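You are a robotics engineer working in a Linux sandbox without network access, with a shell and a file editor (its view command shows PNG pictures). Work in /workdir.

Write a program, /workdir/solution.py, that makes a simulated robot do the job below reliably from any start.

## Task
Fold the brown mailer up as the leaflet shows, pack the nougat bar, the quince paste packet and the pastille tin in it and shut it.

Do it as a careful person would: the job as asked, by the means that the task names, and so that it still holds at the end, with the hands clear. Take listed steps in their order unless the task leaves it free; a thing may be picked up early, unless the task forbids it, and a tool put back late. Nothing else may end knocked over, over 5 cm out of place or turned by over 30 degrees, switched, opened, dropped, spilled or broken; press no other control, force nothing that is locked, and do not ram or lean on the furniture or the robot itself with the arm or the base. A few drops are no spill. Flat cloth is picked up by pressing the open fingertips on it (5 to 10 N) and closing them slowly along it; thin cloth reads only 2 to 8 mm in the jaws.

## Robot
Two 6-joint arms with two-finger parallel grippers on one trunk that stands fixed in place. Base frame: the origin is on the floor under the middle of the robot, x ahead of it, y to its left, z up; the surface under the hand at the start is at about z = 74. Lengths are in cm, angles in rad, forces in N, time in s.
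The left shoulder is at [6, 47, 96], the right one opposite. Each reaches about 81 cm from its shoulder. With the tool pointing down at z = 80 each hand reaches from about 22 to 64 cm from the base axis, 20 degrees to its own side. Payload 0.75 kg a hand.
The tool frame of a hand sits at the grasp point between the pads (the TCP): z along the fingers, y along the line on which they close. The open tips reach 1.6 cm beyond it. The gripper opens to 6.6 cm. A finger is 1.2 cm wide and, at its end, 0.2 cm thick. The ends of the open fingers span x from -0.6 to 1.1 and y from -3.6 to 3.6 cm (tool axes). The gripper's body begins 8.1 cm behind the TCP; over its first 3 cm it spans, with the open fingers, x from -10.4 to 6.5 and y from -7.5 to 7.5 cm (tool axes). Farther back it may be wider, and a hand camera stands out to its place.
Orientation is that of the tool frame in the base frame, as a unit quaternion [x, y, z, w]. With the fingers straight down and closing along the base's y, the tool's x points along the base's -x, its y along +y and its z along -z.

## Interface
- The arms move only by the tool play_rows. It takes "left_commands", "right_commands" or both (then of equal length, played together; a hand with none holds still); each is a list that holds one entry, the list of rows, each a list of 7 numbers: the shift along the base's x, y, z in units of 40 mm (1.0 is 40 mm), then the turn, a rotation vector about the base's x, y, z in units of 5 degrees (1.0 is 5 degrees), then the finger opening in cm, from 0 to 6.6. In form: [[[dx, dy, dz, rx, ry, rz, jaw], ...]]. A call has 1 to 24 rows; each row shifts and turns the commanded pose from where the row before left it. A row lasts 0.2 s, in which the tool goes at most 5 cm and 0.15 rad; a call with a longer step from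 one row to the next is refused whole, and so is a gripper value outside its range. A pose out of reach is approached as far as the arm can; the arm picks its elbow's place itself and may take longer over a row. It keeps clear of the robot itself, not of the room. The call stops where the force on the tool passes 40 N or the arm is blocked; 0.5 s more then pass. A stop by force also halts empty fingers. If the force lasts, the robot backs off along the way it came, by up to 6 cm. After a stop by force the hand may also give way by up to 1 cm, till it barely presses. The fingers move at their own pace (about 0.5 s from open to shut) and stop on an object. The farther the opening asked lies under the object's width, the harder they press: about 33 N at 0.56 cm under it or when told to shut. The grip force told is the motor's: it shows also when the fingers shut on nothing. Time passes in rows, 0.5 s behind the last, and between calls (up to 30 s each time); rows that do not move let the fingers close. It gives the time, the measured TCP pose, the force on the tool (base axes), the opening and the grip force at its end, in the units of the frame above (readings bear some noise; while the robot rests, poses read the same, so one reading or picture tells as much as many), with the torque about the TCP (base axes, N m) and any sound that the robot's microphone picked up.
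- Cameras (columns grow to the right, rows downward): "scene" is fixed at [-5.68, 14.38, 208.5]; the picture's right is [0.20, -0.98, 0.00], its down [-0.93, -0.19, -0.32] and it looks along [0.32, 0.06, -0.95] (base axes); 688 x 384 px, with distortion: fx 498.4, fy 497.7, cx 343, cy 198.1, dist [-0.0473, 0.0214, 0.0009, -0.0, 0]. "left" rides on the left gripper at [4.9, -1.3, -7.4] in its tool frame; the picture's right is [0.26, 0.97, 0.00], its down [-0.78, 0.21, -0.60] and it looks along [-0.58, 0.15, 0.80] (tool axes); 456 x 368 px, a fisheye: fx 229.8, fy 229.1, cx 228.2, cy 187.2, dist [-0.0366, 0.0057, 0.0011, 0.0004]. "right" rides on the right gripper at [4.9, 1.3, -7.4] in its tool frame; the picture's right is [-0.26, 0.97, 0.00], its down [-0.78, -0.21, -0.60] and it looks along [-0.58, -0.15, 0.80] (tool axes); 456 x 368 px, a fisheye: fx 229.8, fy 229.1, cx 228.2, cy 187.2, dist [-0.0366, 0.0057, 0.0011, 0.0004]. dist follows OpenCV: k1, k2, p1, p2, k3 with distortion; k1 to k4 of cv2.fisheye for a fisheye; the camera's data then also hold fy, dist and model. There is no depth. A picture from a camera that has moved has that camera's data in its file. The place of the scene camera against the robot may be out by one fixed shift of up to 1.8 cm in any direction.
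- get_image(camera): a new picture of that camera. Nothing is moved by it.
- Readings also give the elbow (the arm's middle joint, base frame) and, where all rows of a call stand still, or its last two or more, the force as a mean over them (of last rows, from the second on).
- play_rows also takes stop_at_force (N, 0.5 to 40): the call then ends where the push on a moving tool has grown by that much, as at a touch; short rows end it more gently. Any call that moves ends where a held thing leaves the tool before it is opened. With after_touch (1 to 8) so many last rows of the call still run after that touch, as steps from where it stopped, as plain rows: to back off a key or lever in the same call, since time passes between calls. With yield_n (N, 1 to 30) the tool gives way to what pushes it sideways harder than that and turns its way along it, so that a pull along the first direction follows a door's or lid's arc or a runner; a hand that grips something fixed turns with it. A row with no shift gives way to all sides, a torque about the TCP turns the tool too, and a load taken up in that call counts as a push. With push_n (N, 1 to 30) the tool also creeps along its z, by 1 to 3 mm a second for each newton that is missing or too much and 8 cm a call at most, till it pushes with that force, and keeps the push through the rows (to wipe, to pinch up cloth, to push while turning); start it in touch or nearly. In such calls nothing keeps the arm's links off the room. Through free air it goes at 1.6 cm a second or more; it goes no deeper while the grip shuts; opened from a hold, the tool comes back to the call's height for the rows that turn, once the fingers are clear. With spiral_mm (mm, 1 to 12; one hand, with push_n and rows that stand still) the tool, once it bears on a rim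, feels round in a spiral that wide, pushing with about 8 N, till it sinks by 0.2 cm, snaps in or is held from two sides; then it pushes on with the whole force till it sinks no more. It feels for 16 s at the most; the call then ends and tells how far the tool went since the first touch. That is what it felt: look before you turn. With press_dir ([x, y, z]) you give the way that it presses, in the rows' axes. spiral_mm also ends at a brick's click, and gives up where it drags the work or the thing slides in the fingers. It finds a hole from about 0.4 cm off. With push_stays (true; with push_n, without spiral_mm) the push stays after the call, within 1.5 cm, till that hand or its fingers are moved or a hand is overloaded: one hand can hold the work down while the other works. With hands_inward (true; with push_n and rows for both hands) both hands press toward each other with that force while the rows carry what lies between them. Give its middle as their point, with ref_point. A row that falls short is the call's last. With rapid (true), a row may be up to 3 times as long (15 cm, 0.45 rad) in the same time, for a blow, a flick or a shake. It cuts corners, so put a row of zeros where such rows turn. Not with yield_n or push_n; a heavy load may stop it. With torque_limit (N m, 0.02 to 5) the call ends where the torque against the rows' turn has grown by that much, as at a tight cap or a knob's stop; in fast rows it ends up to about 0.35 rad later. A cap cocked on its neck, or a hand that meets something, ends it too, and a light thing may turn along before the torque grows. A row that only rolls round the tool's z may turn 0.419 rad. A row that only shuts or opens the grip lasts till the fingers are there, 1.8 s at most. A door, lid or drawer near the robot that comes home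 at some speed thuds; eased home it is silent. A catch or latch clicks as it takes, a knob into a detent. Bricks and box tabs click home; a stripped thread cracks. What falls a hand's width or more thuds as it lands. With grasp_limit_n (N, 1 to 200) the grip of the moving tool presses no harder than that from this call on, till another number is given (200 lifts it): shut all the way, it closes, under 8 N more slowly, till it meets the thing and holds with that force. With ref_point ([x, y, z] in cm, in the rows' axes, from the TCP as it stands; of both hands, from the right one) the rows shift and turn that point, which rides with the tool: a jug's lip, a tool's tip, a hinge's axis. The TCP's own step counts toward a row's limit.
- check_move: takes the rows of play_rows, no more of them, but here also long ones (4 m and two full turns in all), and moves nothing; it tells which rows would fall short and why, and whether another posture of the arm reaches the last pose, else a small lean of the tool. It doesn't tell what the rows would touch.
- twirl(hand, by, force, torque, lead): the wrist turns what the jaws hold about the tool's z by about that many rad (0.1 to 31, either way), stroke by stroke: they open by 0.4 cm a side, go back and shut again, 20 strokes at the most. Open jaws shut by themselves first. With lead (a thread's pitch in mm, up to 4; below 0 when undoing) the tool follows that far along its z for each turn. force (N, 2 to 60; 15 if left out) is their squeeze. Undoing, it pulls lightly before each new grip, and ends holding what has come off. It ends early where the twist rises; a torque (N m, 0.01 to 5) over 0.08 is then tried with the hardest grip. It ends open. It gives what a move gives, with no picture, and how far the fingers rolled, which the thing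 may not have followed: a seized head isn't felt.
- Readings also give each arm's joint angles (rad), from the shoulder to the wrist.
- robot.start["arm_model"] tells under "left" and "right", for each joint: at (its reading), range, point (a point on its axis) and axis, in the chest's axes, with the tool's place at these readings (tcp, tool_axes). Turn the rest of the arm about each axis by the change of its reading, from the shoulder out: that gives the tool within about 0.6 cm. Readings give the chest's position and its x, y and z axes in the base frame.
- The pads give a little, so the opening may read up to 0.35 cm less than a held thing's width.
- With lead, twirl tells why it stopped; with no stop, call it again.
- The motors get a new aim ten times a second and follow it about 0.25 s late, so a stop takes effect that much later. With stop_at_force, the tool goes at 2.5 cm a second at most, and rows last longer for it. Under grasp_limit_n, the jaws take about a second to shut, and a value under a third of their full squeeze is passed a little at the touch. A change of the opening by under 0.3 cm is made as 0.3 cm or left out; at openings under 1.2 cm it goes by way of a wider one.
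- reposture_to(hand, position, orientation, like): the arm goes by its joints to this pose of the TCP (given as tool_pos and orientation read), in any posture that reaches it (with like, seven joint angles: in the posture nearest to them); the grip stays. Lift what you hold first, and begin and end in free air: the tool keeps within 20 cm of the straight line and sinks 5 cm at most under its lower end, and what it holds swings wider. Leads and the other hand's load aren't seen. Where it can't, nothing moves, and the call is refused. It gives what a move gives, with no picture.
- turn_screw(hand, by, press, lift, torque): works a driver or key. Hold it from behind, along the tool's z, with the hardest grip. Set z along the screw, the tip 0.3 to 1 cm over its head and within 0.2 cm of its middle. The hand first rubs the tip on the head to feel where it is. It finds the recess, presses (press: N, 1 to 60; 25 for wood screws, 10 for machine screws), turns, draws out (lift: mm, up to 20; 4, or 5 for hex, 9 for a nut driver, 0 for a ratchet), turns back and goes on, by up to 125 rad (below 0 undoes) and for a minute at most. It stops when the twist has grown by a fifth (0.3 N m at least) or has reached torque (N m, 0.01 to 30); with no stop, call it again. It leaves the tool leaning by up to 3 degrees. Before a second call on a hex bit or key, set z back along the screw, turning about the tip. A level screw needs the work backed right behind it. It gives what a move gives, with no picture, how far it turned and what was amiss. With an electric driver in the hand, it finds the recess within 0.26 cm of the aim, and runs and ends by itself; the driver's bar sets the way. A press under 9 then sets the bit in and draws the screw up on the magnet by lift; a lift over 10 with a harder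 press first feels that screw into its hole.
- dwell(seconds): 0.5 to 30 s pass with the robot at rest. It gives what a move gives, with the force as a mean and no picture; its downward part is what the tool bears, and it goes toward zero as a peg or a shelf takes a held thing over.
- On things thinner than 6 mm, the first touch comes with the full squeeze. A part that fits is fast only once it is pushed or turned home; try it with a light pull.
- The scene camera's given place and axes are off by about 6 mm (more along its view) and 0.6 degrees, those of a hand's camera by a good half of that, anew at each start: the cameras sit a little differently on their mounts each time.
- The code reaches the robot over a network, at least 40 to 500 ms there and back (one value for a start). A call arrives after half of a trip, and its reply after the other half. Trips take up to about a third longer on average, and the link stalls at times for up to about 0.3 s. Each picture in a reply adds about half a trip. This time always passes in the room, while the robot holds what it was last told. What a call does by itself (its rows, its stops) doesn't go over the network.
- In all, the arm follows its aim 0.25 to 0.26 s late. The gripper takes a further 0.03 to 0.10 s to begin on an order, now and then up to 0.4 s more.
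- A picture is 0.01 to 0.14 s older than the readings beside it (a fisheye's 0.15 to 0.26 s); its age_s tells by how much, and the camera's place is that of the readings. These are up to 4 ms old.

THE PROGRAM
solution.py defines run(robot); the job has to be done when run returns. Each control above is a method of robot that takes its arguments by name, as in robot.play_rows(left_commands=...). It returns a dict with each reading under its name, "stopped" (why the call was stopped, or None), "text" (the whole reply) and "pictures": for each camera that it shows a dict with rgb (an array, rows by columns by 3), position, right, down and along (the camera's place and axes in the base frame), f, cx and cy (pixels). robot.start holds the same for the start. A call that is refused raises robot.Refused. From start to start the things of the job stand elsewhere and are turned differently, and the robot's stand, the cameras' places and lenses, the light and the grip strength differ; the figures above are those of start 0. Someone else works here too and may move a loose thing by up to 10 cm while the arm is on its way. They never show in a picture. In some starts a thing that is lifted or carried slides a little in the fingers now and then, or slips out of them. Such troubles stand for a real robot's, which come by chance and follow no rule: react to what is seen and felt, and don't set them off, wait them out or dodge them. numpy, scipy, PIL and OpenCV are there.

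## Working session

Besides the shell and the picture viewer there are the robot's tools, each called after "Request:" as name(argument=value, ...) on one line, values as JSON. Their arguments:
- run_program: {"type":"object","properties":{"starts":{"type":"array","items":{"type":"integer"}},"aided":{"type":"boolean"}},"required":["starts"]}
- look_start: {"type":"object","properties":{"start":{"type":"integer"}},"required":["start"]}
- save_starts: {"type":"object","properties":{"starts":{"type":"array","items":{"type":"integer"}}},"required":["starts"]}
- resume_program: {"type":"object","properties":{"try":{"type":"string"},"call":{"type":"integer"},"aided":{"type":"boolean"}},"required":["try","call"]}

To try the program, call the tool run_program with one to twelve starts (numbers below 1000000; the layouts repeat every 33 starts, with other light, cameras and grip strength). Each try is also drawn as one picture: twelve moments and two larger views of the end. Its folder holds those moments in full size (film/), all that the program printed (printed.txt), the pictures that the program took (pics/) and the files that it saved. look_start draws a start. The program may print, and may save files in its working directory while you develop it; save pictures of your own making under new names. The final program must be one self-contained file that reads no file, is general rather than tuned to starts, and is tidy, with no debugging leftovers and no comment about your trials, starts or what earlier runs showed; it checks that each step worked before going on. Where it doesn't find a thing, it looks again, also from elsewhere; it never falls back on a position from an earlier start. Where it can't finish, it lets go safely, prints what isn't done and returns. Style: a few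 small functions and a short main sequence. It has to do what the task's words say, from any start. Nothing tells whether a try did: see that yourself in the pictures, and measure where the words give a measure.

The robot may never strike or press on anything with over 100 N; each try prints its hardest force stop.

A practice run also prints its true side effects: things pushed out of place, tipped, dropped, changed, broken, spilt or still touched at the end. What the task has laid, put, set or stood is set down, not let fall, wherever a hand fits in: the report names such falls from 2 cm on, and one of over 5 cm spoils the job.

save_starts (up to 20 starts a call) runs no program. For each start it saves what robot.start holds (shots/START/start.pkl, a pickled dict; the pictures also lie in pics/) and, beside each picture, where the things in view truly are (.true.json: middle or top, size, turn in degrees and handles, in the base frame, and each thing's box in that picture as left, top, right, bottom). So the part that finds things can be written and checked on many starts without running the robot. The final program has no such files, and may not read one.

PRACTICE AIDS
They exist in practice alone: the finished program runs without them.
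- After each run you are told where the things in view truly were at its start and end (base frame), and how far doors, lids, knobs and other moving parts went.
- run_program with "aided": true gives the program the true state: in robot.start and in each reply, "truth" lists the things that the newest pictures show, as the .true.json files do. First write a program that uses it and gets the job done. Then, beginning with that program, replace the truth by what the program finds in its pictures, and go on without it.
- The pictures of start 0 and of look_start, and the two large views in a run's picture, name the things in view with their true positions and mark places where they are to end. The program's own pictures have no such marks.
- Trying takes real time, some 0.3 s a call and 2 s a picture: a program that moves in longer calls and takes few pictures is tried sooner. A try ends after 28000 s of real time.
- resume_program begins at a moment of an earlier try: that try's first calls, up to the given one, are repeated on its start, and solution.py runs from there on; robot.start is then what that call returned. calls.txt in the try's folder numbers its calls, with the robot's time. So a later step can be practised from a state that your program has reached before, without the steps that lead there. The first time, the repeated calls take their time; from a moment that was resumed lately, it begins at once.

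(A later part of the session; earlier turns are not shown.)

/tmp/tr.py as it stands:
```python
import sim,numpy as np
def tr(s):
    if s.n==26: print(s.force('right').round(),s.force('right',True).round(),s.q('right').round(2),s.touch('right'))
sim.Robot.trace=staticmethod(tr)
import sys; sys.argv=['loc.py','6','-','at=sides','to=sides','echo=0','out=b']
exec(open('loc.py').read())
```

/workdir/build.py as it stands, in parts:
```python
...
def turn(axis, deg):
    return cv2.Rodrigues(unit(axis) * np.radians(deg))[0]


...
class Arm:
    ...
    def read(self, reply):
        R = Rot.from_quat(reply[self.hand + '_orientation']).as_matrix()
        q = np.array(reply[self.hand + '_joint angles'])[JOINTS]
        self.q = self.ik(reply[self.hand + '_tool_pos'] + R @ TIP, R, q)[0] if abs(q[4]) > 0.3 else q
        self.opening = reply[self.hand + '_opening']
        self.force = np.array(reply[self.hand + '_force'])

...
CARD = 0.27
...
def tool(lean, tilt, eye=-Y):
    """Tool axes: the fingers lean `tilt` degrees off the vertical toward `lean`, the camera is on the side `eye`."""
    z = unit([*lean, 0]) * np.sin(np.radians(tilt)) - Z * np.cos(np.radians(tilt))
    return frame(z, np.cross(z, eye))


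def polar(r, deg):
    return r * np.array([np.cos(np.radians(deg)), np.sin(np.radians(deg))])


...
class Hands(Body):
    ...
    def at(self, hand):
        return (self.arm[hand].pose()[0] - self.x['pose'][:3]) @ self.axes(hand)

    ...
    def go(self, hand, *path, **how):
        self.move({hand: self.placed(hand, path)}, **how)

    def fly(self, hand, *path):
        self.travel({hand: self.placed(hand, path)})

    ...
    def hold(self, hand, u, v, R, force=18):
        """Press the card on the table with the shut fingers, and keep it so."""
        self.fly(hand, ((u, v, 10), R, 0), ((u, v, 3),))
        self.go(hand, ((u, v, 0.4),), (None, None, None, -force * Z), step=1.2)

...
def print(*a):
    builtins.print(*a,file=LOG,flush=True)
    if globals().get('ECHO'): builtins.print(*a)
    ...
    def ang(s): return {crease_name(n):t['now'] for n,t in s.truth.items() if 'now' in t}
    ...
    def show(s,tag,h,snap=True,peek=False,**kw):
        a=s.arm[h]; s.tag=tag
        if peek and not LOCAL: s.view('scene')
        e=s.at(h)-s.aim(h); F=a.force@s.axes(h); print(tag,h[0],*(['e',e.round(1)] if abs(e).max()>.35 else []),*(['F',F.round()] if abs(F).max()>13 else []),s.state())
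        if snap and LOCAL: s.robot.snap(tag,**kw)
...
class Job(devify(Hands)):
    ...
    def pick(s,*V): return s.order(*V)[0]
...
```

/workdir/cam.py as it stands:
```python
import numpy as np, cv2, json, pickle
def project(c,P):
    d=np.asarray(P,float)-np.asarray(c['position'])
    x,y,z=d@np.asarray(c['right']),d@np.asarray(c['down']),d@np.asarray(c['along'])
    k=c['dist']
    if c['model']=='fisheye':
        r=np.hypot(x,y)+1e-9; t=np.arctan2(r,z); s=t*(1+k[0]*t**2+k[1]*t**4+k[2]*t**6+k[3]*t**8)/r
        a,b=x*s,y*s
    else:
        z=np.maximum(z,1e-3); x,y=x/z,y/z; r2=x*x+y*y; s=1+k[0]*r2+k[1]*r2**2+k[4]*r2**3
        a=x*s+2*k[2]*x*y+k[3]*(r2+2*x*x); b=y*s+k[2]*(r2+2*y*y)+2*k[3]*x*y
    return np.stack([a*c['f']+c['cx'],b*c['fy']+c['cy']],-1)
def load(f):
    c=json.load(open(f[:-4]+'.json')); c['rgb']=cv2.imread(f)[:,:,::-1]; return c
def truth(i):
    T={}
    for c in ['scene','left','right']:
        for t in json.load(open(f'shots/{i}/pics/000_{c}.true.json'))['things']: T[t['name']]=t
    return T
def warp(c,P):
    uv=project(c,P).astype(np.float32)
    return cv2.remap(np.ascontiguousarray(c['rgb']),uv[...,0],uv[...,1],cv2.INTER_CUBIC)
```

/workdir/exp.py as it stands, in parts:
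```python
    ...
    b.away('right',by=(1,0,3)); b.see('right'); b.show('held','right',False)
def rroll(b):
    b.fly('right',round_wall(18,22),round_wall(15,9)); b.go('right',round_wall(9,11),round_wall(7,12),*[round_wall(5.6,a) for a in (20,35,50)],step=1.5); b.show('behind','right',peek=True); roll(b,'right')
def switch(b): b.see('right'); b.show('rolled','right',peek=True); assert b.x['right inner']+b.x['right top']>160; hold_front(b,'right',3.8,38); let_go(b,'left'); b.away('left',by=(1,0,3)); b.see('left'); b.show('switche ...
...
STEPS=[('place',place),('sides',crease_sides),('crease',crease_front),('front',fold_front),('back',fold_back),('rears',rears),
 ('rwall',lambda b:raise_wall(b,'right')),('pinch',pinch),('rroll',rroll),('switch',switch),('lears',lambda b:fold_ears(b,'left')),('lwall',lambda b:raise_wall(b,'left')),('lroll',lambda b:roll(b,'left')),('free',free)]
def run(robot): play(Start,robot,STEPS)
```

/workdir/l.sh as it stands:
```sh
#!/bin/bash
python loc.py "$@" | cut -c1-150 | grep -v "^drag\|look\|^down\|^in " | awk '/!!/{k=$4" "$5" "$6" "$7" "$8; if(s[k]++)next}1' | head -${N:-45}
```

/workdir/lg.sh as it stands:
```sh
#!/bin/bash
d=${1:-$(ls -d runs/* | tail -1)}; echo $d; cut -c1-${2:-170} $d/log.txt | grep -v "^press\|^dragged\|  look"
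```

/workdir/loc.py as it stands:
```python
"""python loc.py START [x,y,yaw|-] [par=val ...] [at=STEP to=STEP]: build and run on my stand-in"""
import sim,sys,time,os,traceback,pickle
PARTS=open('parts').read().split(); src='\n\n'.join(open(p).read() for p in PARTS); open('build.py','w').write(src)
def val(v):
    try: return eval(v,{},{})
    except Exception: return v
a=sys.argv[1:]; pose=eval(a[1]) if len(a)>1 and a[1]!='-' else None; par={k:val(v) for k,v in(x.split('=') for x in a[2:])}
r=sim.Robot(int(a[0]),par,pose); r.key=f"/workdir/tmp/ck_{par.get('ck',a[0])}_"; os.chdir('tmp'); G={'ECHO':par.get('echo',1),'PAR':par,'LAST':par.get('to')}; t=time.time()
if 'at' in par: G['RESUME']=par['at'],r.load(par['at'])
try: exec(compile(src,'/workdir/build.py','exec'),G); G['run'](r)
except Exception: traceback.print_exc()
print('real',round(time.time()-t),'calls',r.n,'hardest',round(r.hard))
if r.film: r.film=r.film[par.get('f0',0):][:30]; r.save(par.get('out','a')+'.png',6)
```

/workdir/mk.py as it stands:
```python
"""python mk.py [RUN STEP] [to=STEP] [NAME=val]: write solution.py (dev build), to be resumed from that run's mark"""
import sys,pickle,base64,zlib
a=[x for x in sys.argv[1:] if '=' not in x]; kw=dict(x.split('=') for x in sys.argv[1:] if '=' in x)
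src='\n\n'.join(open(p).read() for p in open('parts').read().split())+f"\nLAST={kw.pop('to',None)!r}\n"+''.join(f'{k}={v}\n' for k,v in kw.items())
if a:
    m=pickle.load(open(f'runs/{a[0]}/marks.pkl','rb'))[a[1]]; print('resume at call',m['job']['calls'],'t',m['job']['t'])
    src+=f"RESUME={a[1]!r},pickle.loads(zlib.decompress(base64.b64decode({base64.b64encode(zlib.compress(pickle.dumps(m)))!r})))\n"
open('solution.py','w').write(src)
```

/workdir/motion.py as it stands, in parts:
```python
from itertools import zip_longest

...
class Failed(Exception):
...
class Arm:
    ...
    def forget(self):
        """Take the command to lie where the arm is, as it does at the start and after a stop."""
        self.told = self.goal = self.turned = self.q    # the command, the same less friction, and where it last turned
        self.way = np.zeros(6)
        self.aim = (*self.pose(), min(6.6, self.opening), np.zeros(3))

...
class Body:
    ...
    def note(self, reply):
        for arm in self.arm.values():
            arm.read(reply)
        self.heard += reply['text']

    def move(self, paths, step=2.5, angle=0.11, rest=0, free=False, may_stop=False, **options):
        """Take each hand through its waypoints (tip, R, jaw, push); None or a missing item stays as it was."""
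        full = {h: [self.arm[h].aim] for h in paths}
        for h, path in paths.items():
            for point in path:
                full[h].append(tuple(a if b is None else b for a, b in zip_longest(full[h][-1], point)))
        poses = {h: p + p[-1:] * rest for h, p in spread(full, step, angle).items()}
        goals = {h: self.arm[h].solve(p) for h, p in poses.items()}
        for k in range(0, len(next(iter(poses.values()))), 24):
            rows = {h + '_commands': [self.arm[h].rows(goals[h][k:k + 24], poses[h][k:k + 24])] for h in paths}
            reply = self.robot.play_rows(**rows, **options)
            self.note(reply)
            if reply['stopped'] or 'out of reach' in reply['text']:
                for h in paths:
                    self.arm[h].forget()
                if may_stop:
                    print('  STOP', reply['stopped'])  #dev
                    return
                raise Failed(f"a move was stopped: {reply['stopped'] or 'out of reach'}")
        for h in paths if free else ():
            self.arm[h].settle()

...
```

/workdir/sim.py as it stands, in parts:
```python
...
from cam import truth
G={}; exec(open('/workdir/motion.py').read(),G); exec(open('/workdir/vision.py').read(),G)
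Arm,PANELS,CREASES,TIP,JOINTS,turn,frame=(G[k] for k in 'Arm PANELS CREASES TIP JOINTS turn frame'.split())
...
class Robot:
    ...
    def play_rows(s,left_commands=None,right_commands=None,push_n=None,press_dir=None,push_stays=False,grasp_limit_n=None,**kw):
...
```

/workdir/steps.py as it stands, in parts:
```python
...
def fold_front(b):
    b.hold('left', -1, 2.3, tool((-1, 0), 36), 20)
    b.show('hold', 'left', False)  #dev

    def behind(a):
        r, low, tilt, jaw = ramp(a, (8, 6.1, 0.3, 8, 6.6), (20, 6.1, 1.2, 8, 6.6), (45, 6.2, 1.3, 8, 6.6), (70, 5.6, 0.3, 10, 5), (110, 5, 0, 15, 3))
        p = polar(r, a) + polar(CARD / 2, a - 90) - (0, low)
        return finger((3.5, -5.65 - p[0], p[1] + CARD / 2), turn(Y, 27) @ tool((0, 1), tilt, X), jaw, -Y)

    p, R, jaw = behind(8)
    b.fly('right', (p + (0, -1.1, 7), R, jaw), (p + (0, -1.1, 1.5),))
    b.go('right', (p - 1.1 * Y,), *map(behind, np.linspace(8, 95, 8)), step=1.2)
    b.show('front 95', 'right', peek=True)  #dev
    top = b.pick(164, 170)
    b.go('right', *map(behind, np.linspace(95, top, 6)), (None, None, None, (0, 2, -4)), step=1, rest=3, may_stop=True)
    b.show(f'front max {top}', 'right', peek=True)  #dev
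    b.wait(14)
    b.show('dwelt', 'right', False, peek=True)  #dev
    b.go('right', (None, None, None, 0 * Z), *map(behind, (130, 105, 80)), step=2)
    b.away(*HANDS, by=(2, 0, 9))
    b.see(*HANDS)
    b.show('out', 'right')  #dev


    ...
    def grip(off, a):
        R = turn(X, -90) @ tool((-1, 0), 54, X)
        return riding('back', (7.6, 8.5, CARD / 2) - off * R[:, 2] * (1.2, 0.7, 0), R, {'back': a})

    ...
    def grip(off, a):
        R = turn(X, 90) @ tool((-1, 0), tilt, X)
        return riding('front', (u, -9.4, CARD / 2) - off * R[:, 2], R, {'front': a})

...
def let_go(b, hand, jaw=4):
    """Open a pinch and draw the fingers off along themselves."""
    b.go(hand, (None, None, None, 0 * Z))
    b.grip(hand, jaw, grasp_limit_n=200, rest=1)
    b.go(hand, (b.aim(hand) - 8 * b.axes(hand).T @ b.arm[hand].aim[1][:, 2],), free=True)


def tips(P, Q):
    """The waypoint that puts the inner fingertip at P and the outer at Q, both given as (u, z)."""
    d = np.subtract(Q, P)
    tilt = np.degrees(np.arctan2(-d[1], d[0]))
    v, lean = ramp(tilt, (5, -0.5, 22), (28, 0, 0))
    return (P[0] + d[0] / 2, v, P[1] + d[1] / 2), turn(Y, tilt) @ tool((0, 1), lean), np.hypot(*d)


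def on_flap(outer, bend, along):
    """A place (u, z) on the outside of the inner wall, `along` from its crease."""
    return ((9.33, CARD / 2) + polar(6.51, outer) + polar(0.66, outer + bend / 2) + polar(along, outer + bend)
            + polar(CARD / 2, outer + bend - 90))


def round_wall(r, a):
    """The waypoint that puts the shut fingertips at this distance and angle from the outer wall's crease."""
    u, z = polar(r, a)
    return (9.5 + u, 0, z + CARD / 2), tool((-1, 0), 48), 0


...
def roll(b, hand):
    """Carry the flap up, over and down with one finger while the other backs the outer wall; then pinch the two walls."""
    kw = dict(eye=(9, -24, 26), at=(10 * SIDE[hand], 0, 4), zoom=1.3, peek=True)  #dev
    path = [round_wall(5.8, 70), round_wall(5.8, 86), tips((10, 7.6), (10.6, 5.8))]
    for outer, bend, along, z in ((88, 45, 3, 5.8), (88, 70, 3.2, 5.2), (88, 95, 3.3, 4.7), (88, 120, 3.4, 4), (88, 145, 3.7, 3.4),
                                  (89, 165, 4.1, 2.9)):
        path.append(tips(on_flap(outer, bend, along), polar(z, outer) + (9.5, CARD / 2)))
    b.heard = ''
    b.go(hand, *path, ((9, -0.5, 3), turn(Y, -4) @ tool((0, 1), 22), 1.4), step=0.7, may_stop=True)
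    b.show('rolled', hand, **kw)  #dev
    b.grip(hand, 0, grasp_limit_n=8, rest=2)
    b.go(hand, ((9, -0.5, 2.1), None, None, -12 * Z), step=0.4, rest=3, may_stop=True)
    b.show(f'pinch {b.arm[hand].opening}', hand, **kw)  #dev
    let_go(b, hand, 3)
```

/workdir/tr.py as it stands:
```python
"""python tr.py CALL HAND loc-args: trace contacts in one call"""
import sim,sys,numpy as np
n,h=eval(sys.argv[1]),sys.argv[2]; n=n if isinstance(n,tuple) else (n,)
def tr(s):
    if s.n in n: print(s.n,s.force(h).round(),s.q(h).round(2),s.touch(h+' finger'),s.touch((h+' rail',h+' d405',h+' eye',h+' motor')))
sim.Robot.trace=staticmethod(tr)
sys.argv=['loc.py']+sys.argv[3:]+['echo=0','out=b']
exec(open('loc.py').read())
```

```bash
cd /workdir && python tr.py 5 right 26 - at=front to=front ck=t | cut -c1-230 | awk 'NR%2==0' | head -20; N=10 ./l.sh 26 - at=front to=front ck=t; sed -n 15,30p sim.py | cut -c1-900
```

```text
5 [-11. -11.   9.] [ 0.97  0.55  1.73  0.08  0.32 -0.58] front:[-1.6  2.7 -3.5]@[ 3.9  -4.84  5.14] 
5 [-11. -10.  10.] [ 0.96  0.58  1.71  0.05  0.31 -0.57] front:[-1.5  2.2 -3.4]@[ 3.86 -3.58  4.71] 
5 [-11. -11.  10.] [ 0.95  0.59  1.7   0.06  0.31 -0.59] front:[-1.6  1.9 -3.4]@[ 3.86 -3.03  4.41] 
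5 [-11. -10.   9.] [ 0.94  0.6   1.69  0.08  0.3  -0.61] front:[-1.4  1.8 -3.2]@[ 3.85 -2.54  4.06] 
   !! call 5: near left finger-1 / right finger-1 2
   !! call 5: near left rail / right d405 2
5 [-24. -22.  25.] [ 0.92  0.65  1.65  0.14  0.3  -0.68] front:[-13.6  13.2 -19.8]@[ 3.79 -1.43  2.83] 
   !! call 6: near left rail / right d405 2
   !! call 6: near left rail / right finger-1 2
== front 109 189
hold l F [-1.  4. 22.]  
front 95 r  F=92
   !! call 5: near left finger-1 / right finger-1 0
   !! call 5: near left rail / right finger-1 2
   !! call 5: force in row 9
  STOP force in row 9
front max 164 r  F=147 Rfe=-12 Lfe=-12
dwelt r  
out r  F=87 Rfe=-3 Lfe=-3
    for sg in(-1,1):
        A+=f'<mesh name="fin{sg}" vertex="{f([(x,sg*y,z) for z,xs,ys in((1.6,(-.15,.95),(0,.15)),(-3.4,(-1.8,1.9),(.4,2.5)),(-5,(-2.3,2.9),(.5,2.9)),(-8.1,(-3.2,2.5),(.8,3.6))) for x in xs for y in ys],.01)}"/>'
    for h in HANDS:
        a=Arm(start,h); s=''; tcp=a.tip0-a.R0@TIP; prev=np.zeros(3); col='contype="2" conaffinity="1" rgba=".2 .2 .21 1" mass="0" margin="0"'
        for j in range(6):
            s+=f'<body pos="{f(a.points[j]-prev,.01)}" gravcomp="1"><inertial pos="0 0 0" mass=".4" diaginertia=".002 .002 .002"/><joint name="{h}{j}" axis="{f(a.axes[j])}" ref="{a.q0[j]}" armature="{KP[j]*6e-4}" damping="{KP[j]*.1}" frictionloss="{FR[j]}" solreffriction=".004 1" solimpfriction=".999 .9999 .001"/>'; prev=a.points[j]
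            if j in(1,3,4): s+=f'<geom name="{h} link{j}" type="capsule" size=".03" fromto="{f(a.points[j-(j==3)]-prev,.01)} {f(a.points[j+1]-prev,.01)}" {col}/>'
            ACT+=f'<position name="{h}{j}" joint="{h}{j}" kp="{KP[j]}"/>'
        s+=f'<body name="{h}" pos="{f(tcp-prev,.01)}" quat="{quat(a.R0)}" gravcomp="1"><geom name="{h} rail" type="box" size=".024 .076 .016" pos="-.008 0 -.096" {col}/><geom name="{h} motor" type="box" size=".028 .03 .03" pos="0 0 -.125" {col}/><geom name="{h} d405" type="box" size=".04 .022 .016" pos="-.064 0 -.098" {col}/><geom name="{h} eye" type="box" size=".017 .018 .019" pos=".05 {.013*(1 if h=="right" else -1)} -.089" {col} group="3"/>'
        for sg in(-1,1):
            s+=f'<body gravcomp="1"><inertial pos="0 0 0" mass=".05" diaginertia="1e-4 1e-4 1e-4"/><joint name="{h}f{sg}" type="slide" axis="0 {sg} 0" armature=".5" damping="150" range="-.001 .034"/><geom name="{h} finger{sg}" type="mesh" mesh="fin{sg}" {col} friction="{par["muf"]}" condim="4"/></body>'
        EQ+=f'<joint joint1="{h}f1" joint2="{h}f-1" solref=".003 1" solimp=".99 .999 .001"/>'; ACT+=f'<position name="{h}f" joint="{h}f1" kp="23000" forcerange="-66 66"/>'
        B+=s+'</body>'*7
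    def panel(n,origin):
        nonlocal A
        p,o=PANELS[n]; here=np.array([*o[0],.135]) if p else np.zeros(3); area=cv2.contourArea(o.astype(np.float32)); L=np.linalg.norm(o[1]-o[0]); MY=par['my']*L/100; K=MY/.26
```

View /workdir/tmp/a.png

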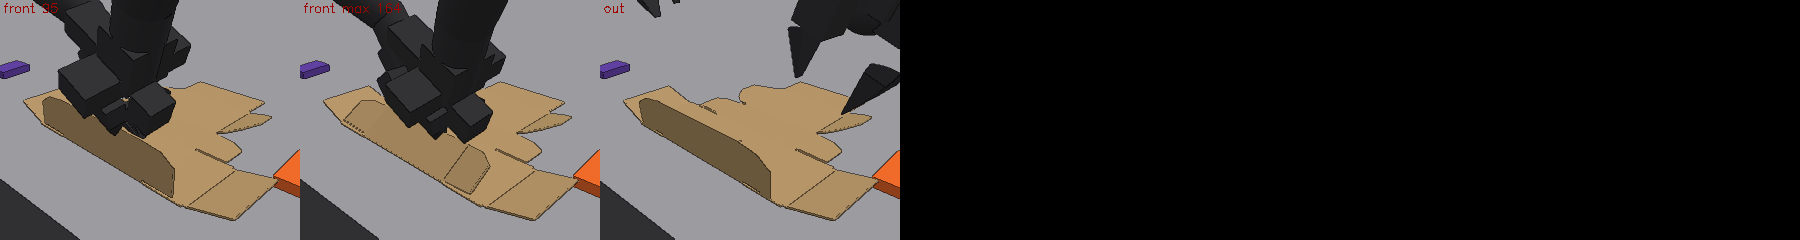

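```bash
cd /workdir && python - <<'E'
s=open('steps.py').read()
s=s.replace("top = b.pick(164, 170)","top = b.pick(157, 162)").replace("(110, 5, 0, 15, 3))","(110, 5, 0, 15, 3), (150, 5.3, 0, 15, 2.2))").replace("b.hold('left', -1, 2.3, tool((-1, 0), 36), 20)","b.hold('left', -0.3, 2.6, tool((-1, 0), 38), 20)")
s=s.replace("(None, None, None, (0, 2, -4)), step=1, rest=3","(None, None, None, (0, 3, -8)), step=1, rest=3")
open('steps.py','w').write(s)
E
N=70 ./l.sh 26 - at=front to=front ck=t; python mk.py 030_start40 pinch
```

```text
== front 109 189
hold l F [-1.  4. 21.]  
front 95 r  F=92
   !! call 5: near left rail / right d405 2
front max 157 r e [-0.2 -0.5  0.7] F [ 13. -20.  26.]  F=149 Rfe=-14 Lfe=-14
dwelt r e [-0.2 -0.5  0.6] F [ 13. -19.  25.]  
out r  F=89 Rfe=-5 Lfe=-5
== back 121 227
time 226.7
real 8 calls 11 hardest 35
resume at call 184 t 343.5
```

Request:
resume_program(try="030_start40", call=184, aided=true)

```text
start 40: the program ran to its end; ended at 412 s after 45 calls; force stops 0; side effects: treat box back is still touched; treat box left dust is still touched; picture: runs/034_start40/film.png
truly, at the start (base frame, cm): brown mailer middle [29.0, 13.3, 74.1], turned -61.0 degrees; nougat bar middle [36.5, 42.9, 74.8], turned -31.0 degrees; brown mailer inside top [29.4, 13.5, 74.3], turned -61.0 degrees; quince paste packet middle [35.9, -23.2, 74.8], turned 156.0 degrees; pastille tin middle [35.1, 57.7, 74.8], turned 106.0 degrees; brown mailer right front ear middle [26.9, -1.0, 74.1], turned to -0.0 degrees (shut 90.0, open 0.0); brown mailer right outer wall middle [35.1, 2.2, 74.1], turned to -0.0 degrees (shut 90.0, open 0.0); brown mailer front wall middle [21.2, 9.0, 74.1], turned to 0.0 degrees (shut 90.0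, open 0.0); brown mailer right wall top middle [36.8, -0.9, 74.1], turned to 0.0 degrees (shut 90.0, open 0.0); brown mailer right inner wall middle [38.5, -4.0, 74.1], turned to 0.0 degrees (shut 90.0, open 0.0); brown mailer right back ear middle [42.2, 7.4, 74.1], turned to 0.0 degrees (shut 90.0, open 0.0); brown mailer back wall middle [36.8, 17.6, 74.1], turned to -0.0 degrees (shut 90.0, open 0.0); brown mailer left front ear middle [15.8, 19.2, 74.1], turned to -0.0 degrees (shut 90.0, open 0.0); brown mailer left outer wall middle [23.0, 24.3, 74.1], turned to -0.0 degrees (shut 90.0, open 0.0); brown mailer right lid wing middle [49.6, 12.5, 74.1], turned to 0.0 degrees (shut 90.0, open 0.0); brown mailer left back ear middle [31.2, 27.6, 74.1], turned to 0.0 degrees (shut 90.0, open 0.0)
truly, at the end (base frame, cm): brown mailer middle [37.4, 1.1, 74.2], turned -94.0 degrees; nougat bar middle [36.5, 42.9, 74.8], turned -31.0 degrees; brown mailer inside top [37.8, 1.1, 74.3], turned -94.0 degrees; quince paste packet middle [46.9, -25.6, 74.8], turned -28.0 degrees; brown mailer left back ear middle [43.7, 12.3, 77.3], turned to -1.1 degrees (shut 90.0, open 0.0); brown mailer right inner wall middle [36.7, -9.4, 81.3], turned to 65.8 degrees (shut 90.0, open 0.0); brown mailer right front ear middle [33.4, -7.9, 77.5], turned to 83.5 degrees (shut 90.0, open 0.0); brown mailer left outer wall middle [38.2, 13.7, 74.2], turned to 0.1 degrees (shut 90.0, open 0.0); brown mailer right wall top middle [36.5, -12.3, 79.6], turned to 38.4 degrees (shut 90.0, open 0.0); brown mailer left lid wing middle [45.6, 11.2, 85.8], turned to 11.3 degrees (shut 90.0, open 0.0); brown mailer back wall middle [42.9, 0.8, 77.5], turned to 91.3 degrees (shut 90.0, open 0.0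); brown mailer right outer wall middle [36.7, -10.2, 76.7], turned to 50.9 degrees (shut 90.0, open 0.0); brown mailer left wall top middle [38.4, 17.3, 74.2], turned to 0.1 degrees (shut 90.0, open 0.0); brown mailer right back ear middle [39.9, -8.1, 77.3], turned to 87.7 degrees (shut 90.0, open 0.0); brown mailer front wall middle [31.5, 1.5, 77.4], turned to 86.1 degrees (shut 90.0, open 0.0); brown mailer right lid wing middle [44.8, -9.9, 85.6], turned to -2.5 degrees (shut 90.0, open 0.0)
truly, parts that move: brown mailer right front ear turns from 90 (shut) to 0 (open) degrees: -0 at the start, -0 to 89.6 on the way, 83.5 at the end; brown mailer right outer wall turns from 90 (shut) to 0 (open) degrees: -0 at the start, -0 to 90.1 on the way, 50.9 at the end; brown mailer front wall turns from 90 (shut) to 0 (open) degrees: 0 at the start, 0 to 92.4 on the way, 86.1 at the end; brown mailer right wall top turns from 90 (shut) to 0 (open) degrees: 0 at the start, 0 to 75.2 on the way, 38.4 at the end; brown mailer right inner wall turns from 90 (shut) to 0 (open) degrees: 0 at the start, 0 to 112.5 on the way, 65.8 at the end; brown mailer right back ear turns from 90 (shut) to 0 (open) degrees: 0 at the start, 0 to 89.6 on the way, 87.7 at the end; brown mailer back wall turns from 90 (shut) to 0 (open) degrees: -0 at the start, -0 to 92.4 on the way, 91.3 at the end; brown mailer left front ear turns from 90 (shut) to 0 (open) degrees: -0 at the start, -13.7 to -0 on the way, -13.7 at the end
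```

```bash
cd /workdir; ./lg.sh runs/034_start40 200
```

```text
runs/034_start40
== pinch 184 344
front held r  Rfe=88 Ro=42 F=92
astride l F [  5. -13.   5.] box[-0.1  0.2  1.6] 
upright l F [-7. 15.  0.]  B=92 lid=-31 Lw=13
held r e [-0.5  0.2  1.1]  Rfe=84 F=88
== rroll 213 386
behind r e [ 0.2  0.  -0.4]  Ro=50
  STOP stopped in row 4 (right hand): the held thing left the tool; the commanded pose is now the measured one
rolled r  Rfe=90 Ro=90 Rt=68 Ri=108 Rbe=90
pinch 0.87 r e [-0.1  0.3  0.9] F [-0.  1. 26.]  Ri=112
== switch 225 411
rolled r  Rfe=84 Ro=51 Rt=38 Ri=66
Traceback (most recent call last):
  File "solution.py", line 1029, in play
    for name,step in STEPS[names.index(R[0]) if R else 0:names.index(last)+1]: b.mark(name); step(b)
                                                                                             ~~~~^^^
  File "solution.py", line 1058, in switch
    def switch(b): b.see('right'); b.show('rolled','right',peek=True); assert b.x['right inner']+b.x['right top']>160; hold_front(b,'right',3.8,38); let_go(b,'left'); b.away('left',by=(1,0,3)); b.see(
                                                                              ^^^^^^^^^^^^^^^^^^^^^^^^^^^^^^^^^^^^^^^
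AssertionError

time 411.0
```

```bash
cd /workdir
python - <<'E'
s=open('motion.py').read()
old=s[s.index("        for k in range(0, len(next(iter(poses.values()))), 24):"):s.index("        for h in paths if free else ():")]
new='''        k = 0
        while k < len(next(iter(poses.values()))):
            rows = {h + '_commands': [self.arm[h].rows(goals[h][k:k + 24], poses[h][k:k + 24])] for h in paths}
            reply = self.robot.play_rows(**rows, **options)
            self.note(reply)
            stop = reply['stopped'] or 'out of reach' * ('out of reach' in reply['text'])
            for h in paths if stop else ():
                self.arm[h].forget()
            if stop: print('  STOP', stop[:90])  #dev
            if slip := re.search(r'row (\\d+).*left the tool', stop):    # card slides through the fingers all the time
                k += int(slip[1])
            elif not stop:
                k += 24
            elif may_stop:
                return
            else:
                raise Failed(f'a move was stopped: {stop}')
'''
s=s.replace(old,new).replace("from itertools import","import re\nfrom itertools import")
open('motion.py','w').write(s)
s=open('steps.py').read()
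old=s[s.index("    for outer, bend, along, z in ((88, 45, 3, 5.8)"):]
new='''    for outer, bend, along, z in ((88, 45, 3, 5.8), (88, 70, 3.2, 5.2), (88, 95, 3.3, 4.7), (88, 120, 3.2, 4.3), (88, 145, 3.1, 4),
                                  (89, 162, 2.9, 3.9)):
        path.append(tips(on_flap(outer, bend, along), polar(z, outer) + (9.5, CARD / 2)))
    b.heard = ''
    b.go(hand, *path, step=0.7, may_stop=True)
    b.show('rolled', hand, **kw)  #dev
    def log(tag): b.said = {k: v for k, v in b.said.items() if hand + ' wall top' not in k and hand + ' inner' not in k}; b.show(f'{tag} {b.arm[hand].opening} z {b.at(hand)[2]:.2f} F {b.arm[hand].force[2]}', hand)  #dev
    for force in (3, 5, 2, 4):
        b.go(hand, ((8.9, -0.5, 4), tool((0, 1), 22), 2.1), may_stop=True)
        log('open')  #dev
        b.go(hand, ((8.9, -0.5, 3.8), None, 0, -3 * Z), ((9, -0.5, 1.9), None, None, -6 * Z), step=0.22, grasp_limit_n=force, may_stop=True)
        log(f'wiped {force}')  #dev
        if 'click' in b.heard:
            break
        b.go(hand, ((9, -0.5, 1.6), None, 2.1, 0 * Z), may_stop=True)
    let_go(b, hand, 3)
'''
s=s.replace(old,new)
open('steps.py','w').write(s)
E
N=70 ./l.sh 26 - at=rroll to=switch ck=t; python mk.py 030_start40 pinch
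```

```text
== rroll 180 360
behind r  Ro=54
rolled r e [-0.3  0.3  0.7] F [16. -5.  9.] box[ 0.5 -0.4  2.1] Ro=90 Rt=91 Ri=65 Lbe=0 Lw=16
open 2.12 z 4.62 F 7.380616588569845 r e [-0.6  0.3  0.6] F [14. -5.  7.] box[ 0.5 -0.4  2. ] Rt=91 Ri=63 Rbe=89
wiped 3 1.8 z 2.35 F 14.030953236707948 r e [-0.6  0.1  0.5] F [-2.  2. 14.] box[ 0.5 -0.3  1.9] Rt=96 Ri=73
open 2.13 z 4.08 F -7.6974565251818605 r e [-0.4  0.   0.1] box[ 0.5 -0.1  0.9] lid=-48 Rt=85 Ri=72
wiped 5 1.58 z 2.45 F 16.967481763490166 r e [-0.3  0.1  0.5] F [ 1. -1. 17.] box[ 0.5 -0.1  0.9] Rt=93 Ri=79
open 2.13 z 4.07 F -7.554372978236159 r box[0.5 0.  0.7] Rt=84 Ri=75
wiped 2 1.79 z 1.94 F 11.546092388536247 r box[0.6 0.  0.7] Rt=95 Ri=75
open 2.13 z 4.04 F -8.231637184662462 r box[0.5 0.  0.5] lid=-50 Rt=84 Ri=75
wiped 4 1.57 z 2.21 F 14.856016616543762 r F [ 0. -1. 15.] box[0.5 0.  0.6] Rt=92 Ri=80
== switch 199 398
rolled r  lid=-46 Ro=53 Rt=56 Ri=46
Traceback (most recent call last):
  File "/workdir/build.py", line 1042, in play
    for name,step in STEPS[names.index(R[0]) if R else 0:names.index(last)+1]: b.mark(name); step(b)
                                                                                             ~~~~^^^
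  File "/workdir/build.py", line 1071, in switch
    def switch(b): b.see('right'); b.show('rolled','right',peek=True); assert b.x['right inner']+b.x['right top']>160; hold_front(b,'right',3.8,38); l
                                                                              ^^^^^^^^^^^^^^^^^^^^^^^^^^^^^^^^^^^^^^^
AssertionError

time 397.7
real 13 calls 21 hardest 19
resume at call 184 t 343.5
```

Request:
resume_program(try="030_start40", call=184, aided=true)

```text
start 40: the program ran to its end; ended at 428 s after 54 calls; force stops 0; side effects: treat box back is still touched; treat box right inner is still touched; treat box left dust is still touched; picture: runs/035_start40/film.png
truly, at the start (base frame, cm): brown mailer middle [29.0, 13.3, 74.1], turned -61.0 degrees; nougat bar middle [36.5, 42.9, 74.8], turned -31.0 degrees; brown mailer inside top [29.4, 13.5, 74.3], turned -61.0 degrees; quince paste packet middle [35.9, -23.2, 74.8], turned 156.0 degrees; pastille tin middle [35.1, 57.7, 74.8], turned 106.0 degrees; brown mailer right front ear middle [26.9, -1.0, 74.1], turned to -0.0 degrees (shut 90.0, open 0.0); brown mailer right outer wall middle [35.1, 2.2, 74.1], turned to -0.0 degrees (shut 90.0, open 0.0); brown mailer front wall middle [21.2, 9.0, 74.1], turned to 0.0 degrees (shut 90.0, open 0.0); brown mailer right wall top middle [36.8, -0.9, 74.1], turned to 0.0 degrees (shut 90.0, open 0.0); brown mailer right inner wall middle [38.5, -4.0, 74.1], turned to 0.0 degrees (shut 90.0, open 0.0); brown mailer right back ear middle [42.2, 7.4, 74.1], turned to 0.0 degrees (shut 90.0, open 0.0); brown mailer back wall middle [36.8, 17.6, 74.1], turned to -0.0 degrees (shut 90.0, open 0.0); brown mailer left front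 ear middle [15.8, 19.2, 74.1], turned to -0.0 degrees (shut 90.0, open 0.0); brown mailer left outer wall middle [23.0, 24.3, 74.1], turned to -0.0 degrees (shut 90.0, open 0.0); brown mailer right lid wing middle [49.6, 12.5, 74.1], turned to 0.0 degrees (shut 90.0, open 0.0); brown mailer left back ear middle [31.2, 27.6, 74.1], turned to 0.0 degrees (shut 90.0, open 0.0)
truly, at the end (base frame, cm): brown mailer middle [36.9, 1.0, 74.2], turned -93.0 degrees; nougat bar middle [36.5, 42.9, 74.8], turned -31.0 degrees; brown mailer inside top [37.3, 0.9, 74.4], turned -93.0 degrees; quince paste packet middle [46.9, -25.6, 74.8], turned -28.0 degrees; brown mailer left back ear middle [43.2, 12.1, 77.3], turned to -1.1 degrees (shut 90.0, open 0.0); brown mailer right inner wall middle [36.3, -8.2, 81.3], turned to 45.3 degrees (shut 90.0, open 0.0); brown mailer right wall top middle [36.1, -11.4, 80.2], turned to 60.1 degrees (shut 90.0, open 0.0); brown mailer right front ear middle [33.0, -8.0, 77.5], turned to 85.1 degrees (shut 90.0, open 0.0); brown mailer left outer wall middle [37.7, 13.5, 74.2], turned to 0.7 degrees (shut 90.0, open 0.0); brown mailer right outer wall middle [36.2, -10.0, 77.1], turned to 59.5 degrees (shut 90.0, open 0.0); brown mailer left lid wing middle [45.2, 11.1, 85.7], turned to 12.5 degrees (shut 90.0, open 0.0); brown mailer back wall middle [42.5, 0.6, 77.5], turned to 91.5 degrees (shut 90.0, open 0.0); brown mailer right back ear middle [39.4, -8.3, 77.3], turned to 88.2 degrees (shut 90.0, open 0.0); brown mailer left wall top middle [37.9, 17.1, 74.2], turned to 0.1 degrees (shut 90.0, open 0.0); brown mailer front wall middle [31.0, 1.3, 77.4], turned to 86.1 degrees (shut 90.0, open 0.0); brown mailer right lid wing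 middle [44.5, -10.1, 85.6], turned to -2.5 degrees (shut 90.0, open 0.0)
truly, parts that move: brown mailer right front ear turns from 90 (shut) to 0 (open) degrees: -0 at the start, -0 to 89.4 on the way, 85.1 at the end; brown mailer right outer wall turns from 90 (shut) to 0 (open) degrees: -0 at the start, -0 to 89.2 on the way, 59.5 at the end; brown mailer front wall turns from 90 (shut) to 0 (open) degrees: 0 at the start, 0 to 92.4 on the way, 86.1 at the end; brown mailer right wall top turns from 90 (shut) to 0 (open) degrees: 0 at the start, 0 to 96 on the way, 60.1 at the end; brown mailer right inner wall turns from 90 (shut) to 0 (open) degrees: 0 at the start, 0 to 75.8 on the way, 45.3 at the end; brown mailer right back ear turns from 90 (shut) to 0 (open) degrees: 0 at the start, 0 to 89.5 on the way, 88.2 at the end; brown mailer back wall turns from 90 (shut) to 0 (open) degrees: -0 at the start, -0 to 92.4 on the way, 91.5 at the end; brown mailer left front ear turns from 90 (shut) to 0 (open) degrees: -0 at the start, -13.7 to -0 on the way, -13.7 at the end
```

```bash
cd /workdir; ./lg.sh runs/035_start40 200
```

```text
runs/035_start40
== pinch 184 344
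front held r  Rfe=88 Ro=42 F=92
astride l  
upright l F [-6. 14. -1.]  B=92 lid=-33 Lw=14
held r e [-0.3  0.1  1. ]  Rfe=84 F=88
== rroll 213 386
behind r e [ 0.2 -0.  -0.4]  Ro=50
rolled r  Rfe=89 Ro=89 Rt=96 Ri=66 Rbe=90
open 1.95 z 4.18 F 3.4 r  Rt=96 Ri=66
wiped 3 2.31 z 2.69 F 14.4 r e [-0.6  0.   0.8] F [-6.  1. 14.]  Rt=96 Ri=66
open 2.3 z 3.23 F -8.1 r e [-0.  -0.2 -0.8] box[ 0.3  0.4 -1.5] Rt=96 Ri=66
wiped 5 2.34 z 2.49 F 18.8 r e [-0.2 -0.1  0.6] F [ 2. -4. 19.] box[ 0.3  0.4 -1.5] Rt=95 Ri=67
open 2.3 z 3.11 F -10.1 r e [-0.  -0.2 -0.9] box[ 0.4  0.5 -1.5]t2 Rt=94 Ri=69
wiped 2 2.53 z 1.93 F 12.3 r box[ 0.5  0.5 -1.5] Rt=93 Ri=70 Lw=11
open 2.43 z 3.18 F -6.8 r e [ 0.  -0.2 -0.8]  Rt=90 Ri=74
wiped 4 2.34 z 2.03 F 13.1 r F [-7.  3. 13.] box[ 0.4  0.3 -0.5] Rt=89 Ri=75
== switch 234 426
rolled r e [ 0.3  0.1 -0.8]  Rfe=85 Ro=60 Rt=60 Ri=45
Traceback (most recent call last):
  File "solution.py", line 1042, in play
    for name,step in STEPS[names.index(R[0]) if R else 0:names.index(last)+1]: b.mark(name); step(b)
                                                                                             ~~~~^^^
  File "solution.py", line 1071, in switch
    def switch(b): b.see('right'); b.show('rolled','right',peek=True); assert b.x['right inner']+b.x['right top']>160; hold_front(b,'right',3.8,38); let_go(b,'left'); b.away('left',by=(1,0,3)); b.see(
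                                                                              ^^^^^^^^^^^^^^^^^^^^^^^^^^^^^^^^^^^^^^^
AssertionError

time 426.1
```

```bash
cd /workdir
python - <<'E'
s=open('steps.py').read()
old=s[s.index("    for force in (3, 5, 2, 4):"):]
new='''    R = turn(Y, -4) @ tool((0, 1), 22)
    for k in range(2):
        b.go(hand, ((8.8, -0.5, 3.2), R, 2.1), may_stop=True)
        log('open')  #dev
        for jaw in (1.75, 1.4):
            b.go(hand, ((9, -0.5, 3), R, jaw), may_stop=True)
            log('near')  #dev
        b.grip(hand, 0, grasp_limit_n=7, rest=1)
        log('shut')  #dev
        b.go(hand, ((9, -0.5, 2), None, None, -10 * Z), step=0.4, grasp_limit_n=4, may_stop=True)
        log('wiped')  #dev
        if 'click' in b.heard:
            break
        b.go(hand, ((8.6, -0.5, 2), None, 2.1, 0 * Z), grasp_limit_n=200, may_stop=True)
        log('open')  #dev
    let_go(b, hand, 3)
    log('off')  #dev
    if 'click' not in b.heard and b.x is not None and b.ang()[hand + ' outer'] > 85:  #dev
        b.fly(hand, ((8, 0, 11), tool((-1, 0), 48), 0), ((7.2, 0, 8),))
        for force in (6, 12, 18):
            b.go(hand, ((7.2, 0, 6.1), None, None, -force * Z), step=0.7, may_stop=True)
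            log('pressed')  #dev
            if 'click' in b.heard:
                break
        b.go(hand, (None, None, None, 0 * Z), ((9, 0, 11),), free=True)
'''
s=s.replace(old,new)
open('steps.py','w').write(s)
s=open('exp.py').read()
s=s.replace("def rroll(b):\n    b.fly('right',round_wall(18,22),round_wall(15,9)); b.go('right',round_wall(9,11),round_wall(7,12),*[round_wall(5.6,a) for a in (20,35,50)],step=1.5); b.show('behind','right',peek=True); roll(b,'right')",
"def rroll(b,h='right',n=2):\n  for k in range(n):\n    if 'click' in b.heard: return\n    b.fly(h,round_wall(18,40)); b.fly(h,round_wall(18,22),round_wall(15,9)); b.go(h,round_wall(9,11),round_wall(7,12),*[round_wall(5.6,a) for a in (20,35,50)],step=1.5); b.show('behind',h,peek=True); roll(b,h)")
s=s.replace("lambda b:roll(b,'left')","lambda b:(roll(b,'left'),rroll(b,'left'))")
open('exp.py','w').write(s)
E
N=70 ./l.sh 26 - at=rroll to=switch ck=t; python mk.py 030_start40 pinch
```

```text
== rroll 180 360
behind r  Ro=54
rolled r e [-0.3  0.3  0.7] F [16. -6. 10.] box[ 0.5 -0.4  1.9] Ro=90 Rt=91 Ri=65 Lw=16
open 2.11 z 3.75 F 7.638305324622046 r e [-0.5  0.2  0.5] F [15. -6.  8.] box[ 0.5 -0.3  1.9] Rt=96 Ri=65 Rbe=89
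near 1.77 z 3.46 F 8.24611587059782 r e [-0.6  0.1  0.5] box[ 0.5 -0.3  1.8] Rt=97 Ri=71
near 1.54 z 3.43 F 8.197649161771714 r e [-0.5  0.1  0.4] box[ 0.5 -0.3  1.8] Rt=94 Ri=76
shut 1.52 z 3.42 F 8.170080673740443 r e [-0.5  0.1  0.4] box[ 0.5 -0.3  1.8] Rt=93 Ri=78
wiped 1.68 z 2.24 F 16.058465689766305 r e [-0.5  0.1  0.2] F [-3.  2. 16.] box[ 0.5 -0.3  1.8] Rt=93 Ri=78
TEXT [' a click']
open 2.1 z 2.57 F -2.449077159715175 r e [-0.2  0.1  0.6] box[ 0.5 -0.3  1.7] Rt=87 Ri=91
open 2.1 z 3.20 F -6.214890194973952 r box[ 0.5 -0.3  1.7] Rt=87 Ri=91
near 1.75 z 3.00 F -5.249292551901975 r F [-15.   6.  -5.] box[ 0.5 -0.3  1.7] Rt=87 Ri=91
near 1.4 z 3.00 F -5.477814393997658 r F [-14.   6.  -5.] box[ 0.5 -0.3  1.6] Rt=87 Ri=91
shut 0.93 z 3.00 F -5.571914832885637 r box[ 0.5 -0.2  1.4] Rt=87 Ri=94
wiped 0.92 z 1.79 F 13.838192324368533 r F [-0. -1. 14.] box[ 0.5 -0.2  1.4] Rt=87 Ri=94
off 3.0 z 9.40 F -6.545472902365699 r box[ 0.5 -0.2  1.2] Rt=86 Ri=91
== switch 199 392
rolled r  
front held r F [ 10. -14.  24.]  F=91
switched l F [-4. 14. -3.]  B=83 lid=-48 Lw=10
== lears 214 417
time 417.1
real 21 calls 34 hardest 30
resume at call 184 t 343.5
```

Request:
resume_program(try="030_start40", call=184, aided=true)

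```text
start 40: the program ran to its end; ended at 461 s after 77 calls; force stops 0; side effects: treat box back is still touched; treat box left dust is still touched; picture: runs/036_start40/film.png
truly, at the start (base frame, cm): brown mailer middle [29.0, 13.3, 74.1], turned -61.0 degrees; nougat bar middle [36.5, 42.9, 74.8], turned -31.0 degrees; brown mailer inside top [29.4, 13.5, 74.3], turned -61.0 degrees; quince paste packet middle [35.9, -23.2, 74.8], turned 156.0 degrees; pastille tin middle [35.1, 57.7, 74.8], turned 106.0 degrees; brown mailer right front ear middle [26.9, -1.0, 74.1], turned to -0.0 degrees (shut 90.0, open 0.0); brown mailer right outer wall middle [35.1, 2.2, 74.1], turned to -0.0 degrees (shut 90.0, open 0.0); brown mailer front wall middle [21.2, 9.0, 74.1], turned to 0.0 degrees (shut 90.0, open 0.0); brown mailer right wall top middle [36.8, -0.9, 74.1], turned to 0.0 degrees (shut 90.0, open 0.0); brown mailer right inner wall middle [38.5, -4.0, 74.1], turned to 0.0 degrees (shut 90.0, open 0.0); brown mailer right back ear middle [42.2, 7.4, 74.1], turned to 0.0 degrees (shut 90.0, open 0.0); brown mailer back wall middle [36.8, 17.6, 74.1], turned to -0.0 degrees (shut 90.0, open 0.0); brown mailer left front ear middle [15.8, 19.2, 74.1], turned to -0.0 degrees (shut 90.0, open 0.0); brown mailer left outer wall middle [23.0, 24.3, 74.1], turned to -0.0 degrees (shut 90.0, open 0.0); brown mailer right lid wing middle [49.6, 12.5, 74.1], turned to 0.0 degrees (shut 90.0, open 0.0); brown mailer left back ear middle [31.2, 27.6, 74.1], turned to 0.0 degrees (shut 90.0, open 0.0)
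truly, at the end (base frame, cm): brown mailer middle [36.8, 1.0, 74.2], turned -94.0 degrees; nougat bar middle [36.5, 42.9, 74.8], turned -31.0 degrees; brown mailer inside top [37.2, 1.0, 74.3], turned -94.0 degrees; quince paste packet middle [46.9, -25.6, 74.8], turned -28.0 degrees; brown mailer left back ear middle [43.2, 12.1, 77.3], turned to -1.1 degrees (shut 90.0, open 0.0); brown mailer right inner wall middle [36.1, -9.3, 81.0], turned to 68.6 degrees (shut 90.0, open 0.0); brown mailer right front ear middle [32.8, -8.0, 77.6], turned to 83.4 degrees (shut 90.0, open 0.0); brown mailer left outer wall middle [37.6, 13.6, 74.2], turned to 0.2 degrees (shut 90.0, open 0.0); brown mailer right wall top middle [35.9, -12.3, 79.6], turned to 40.6 degrees (shut 90.0, open 0.0); brown mailer left lid wing middle [45.1, 11.1, 85.7], turned to 11.1 degrees (shut 90.0, open 0.0); brown mailer right outer wall middle [36.1, -10.3, 76.8], turned to 51.0 degrees (shut 90.0, open 0.0); brown mailer back wall middle [42.4, 0.7, 77.5], turned to 91.6 degrees (shut 90.0, open 0.0); brown mailer right back ear middle [39.3, -8.2, 77.3], turned to 87.9 degrees (shut 90.0, open 0.0); brown mailer left wall top middle [37.9, 17.2, 74.2], turned to 0.1 degrees (shut 90.0, open 0.0); brown mailer front wall middle [30.9, 1.4, 77.4], turned to 84.6 degrees (shut 90.0, open 0.0); brown mailer right lid wing middle [44.2, -10.0, 85.6], turned to -2.4 degrees (shut 90.0, open 0.0)
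truly, parts that move: brown mailer right front ear turns from 90 (shut) to 0 (open) degrees: -0 at the start, -0 to 89.8 on the way, 83.4 at the end; brown mailer right outer wall turns from 90 (shut) to 0 (open) degrees: -0 at the start, -0 to 90.2 on the way, 51 at the end; brown mailer front wall turns from 90 (shut) to 0 (open) degrees: 0 at the start, 0 to 92.4 on the way, 84.6 at the end; brown mailer right wall top turns from 90 (shut) to 0 (open) degrees: 0 at the start, 0 to 76 on the way, 40.6 at the end; brown mailer right inner wall turns from 90 (shut) to 0 (open) degrees: 0 at the start, 0 to 115 on the way, 68.6 at the end; brown mailer right back ear turns from 90 (shut) to 0 (open) degrees: 0 at the start, 0 to 89.7 on the way, 87.9 at the end; brown mailer back wall turns from 90 (shut) to 0 (open) degrees: -0 at the start, -0 to 92.4 on the way, 91.6 at the end; brown mailer left front ear turns from 90 (shut) to 0 (open) degrees: -0 at the start, -13.7 to -0 on the way, -13.7 at the end
```

```bash
cd /workdir; ./lg.sh runs/036_start40 170
```

```text
runs/036_start40
== pinch 184 344
front held r F [ 4. -4. 13.]  Rfe=88 Ro=42 F=92
astride l box[-0.2  0.2  1.6] 
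upright l F [-7. 16. -2.]  B=92 lid=-31 Lw=12
held r e [-0.2  0.1  0.9]  Rfe=84 F=88
== rroll 213 386
behind r e [ 0.2 -0.1 -0.5]  Ro=50
rolled r  Rfe=89 Ro=89 Rt=74 Ri=94 Rbe=90
open 2.16 z 3.04 F 3.6 r  Rt=73 Ri=98
near 1.81 z 2.72 F 5.3 r  Rt=73 Ri=100
near 1.4 z 2.63 F 3.3 r e [-0.1 -0.1 -0.4]  Rt=71 Ri=104
shut 1.28 z 2.60 F 8.2 r e [-0.  -0.1 -0.4]  Rt=70 Ri=106
wiped 0.99 z 1.22 F 9.6 r e [ 0.2 -0.4 -0.8]  Rt=69 Ri=111
open 2.1 z 1.73 F -3.3 r  Rt=66 Ri=104
open 2.11 z 2.35 F -7.4 r e [ 0.2 -0.3 -0.9]  Rt=65 Ri=107
near 1.73 z 2.38 F -4.5 r e [ 0.2 -0.2 -0.6]  Rt=66 Ri=110
near 1.45 z 2.36 F -5.0 r e [ 0.2 -0.2 -0.6]  Rt=66 Ri=112
shut 0.95 z 2.34 F 0.6 r e [ 0.2 -0.1 -0.7]  Rt=67 Ri=113
wiped 0.98 z 1.28 F 8.5 r e [ 0.3 -0.2 -0.7]  Rt=67 Ri=113
open 2.13 z 1.47 F -5.7 r e [ 0.3 -0.1 -0.5]  Rt=65 Ri=106
off 3.03 z 8.58 F -6.3 r e [ 0.2  0.1 -0.8] box[ 0.4 -0.   0.7] Rfe=84 Ro=56 Rt=41 Ri=68
behind r e [ 0.1 -0.  -0.4]  Ro=51
rolled r  Rfe=89 Ro=89 F=85 Rt=64 Ri=104
open 2.09 z 2.93 F 2.1 r  Rt=64 Ri=107
near 1.8 z 2.65 F 4.3 r  Rt=65 Ri=110
near 1.42 z 2.60 F 3.9 r e [ 0.1 -0.1 -0.4]  Rt=66 Ri=112
shut 0.92 z 2.56 F 4.7 r e [ 0.  -0.2 -0.4]  Rt=66 Ri=114
wiped 0.93 z 2.46 F 24.7 r e [ 0.  -0.1  0.5] F [-1. -2. 25.] box[ 0.4 -0.1  0.7] Rt=66 Ri=114
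open 2.11 z 1.84 F -2.0 r box[ 0.4 -0.   0.7] Rt=64 Ri=106
open 2.12 z 2.30 F -7.1 r e [ 0.3 -0.2 -0.9] box[ 0.4 -0.   0.7] Rt=64 Ri=110
near 1.74 z 2.31 F -5.7 r e [ 0.2 -0.2 -0.7] box[ 0.4 -0.  -0.3] Rt=64 Ri=113
near 1.46 z 2.30 F -4.9 r e [ 0.3 -0.2 -0.7]  Rt=65 Ri=114
shut 0.96 z 2.28 F 0.1 r e [ 0.2 -0.1 -0.7] F [-14.   5.   0.]  Rt=65 Ri=115
wiped 1.03 z 1.08 F 7.1 r e [ 0.3 -0.3 -0.9] box[ 0.4  0.2 -0.3] Rt=66 Ri=113
open 2.05 z 1.52 F -4.6 r e [ 0.2 -0.1 -0.5] box[ 0.4  0.2 -0.3] Rt=64 Ri=107
off 2.95 z 8.71 F -5.4 r e [ 0.3  0.1 -0.7] box[0.5 0.1 0.7] Rfe=84 Ro=52 Rt=41 Ri=69
== switch 257 459
rolled r e [ 0.3  0.1 -0.7]  
Traceback (most recent call last):
  File "solution.py", line 1058, in play
    for name,step in STEPS[names.index(R[0]) if R else 0:names.index(last)+1]: b.mark(name); step(b)
                                                                                             ~~~~^^^
  File "solution.py", line 1089, in switch
    def switch(b): b.see('right'); b.show('rolled','right',peek=True); assert b.x['right inner']+b.x['right top']>160; hold_front(b,'right',3.8,38); let_go(b,'left'); b.a
                                                                              ^^^^^^^^^^^^^^^^^^^^^^^^^^^^^^^^^^^^^^^
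AssertionError

time 459.3
```

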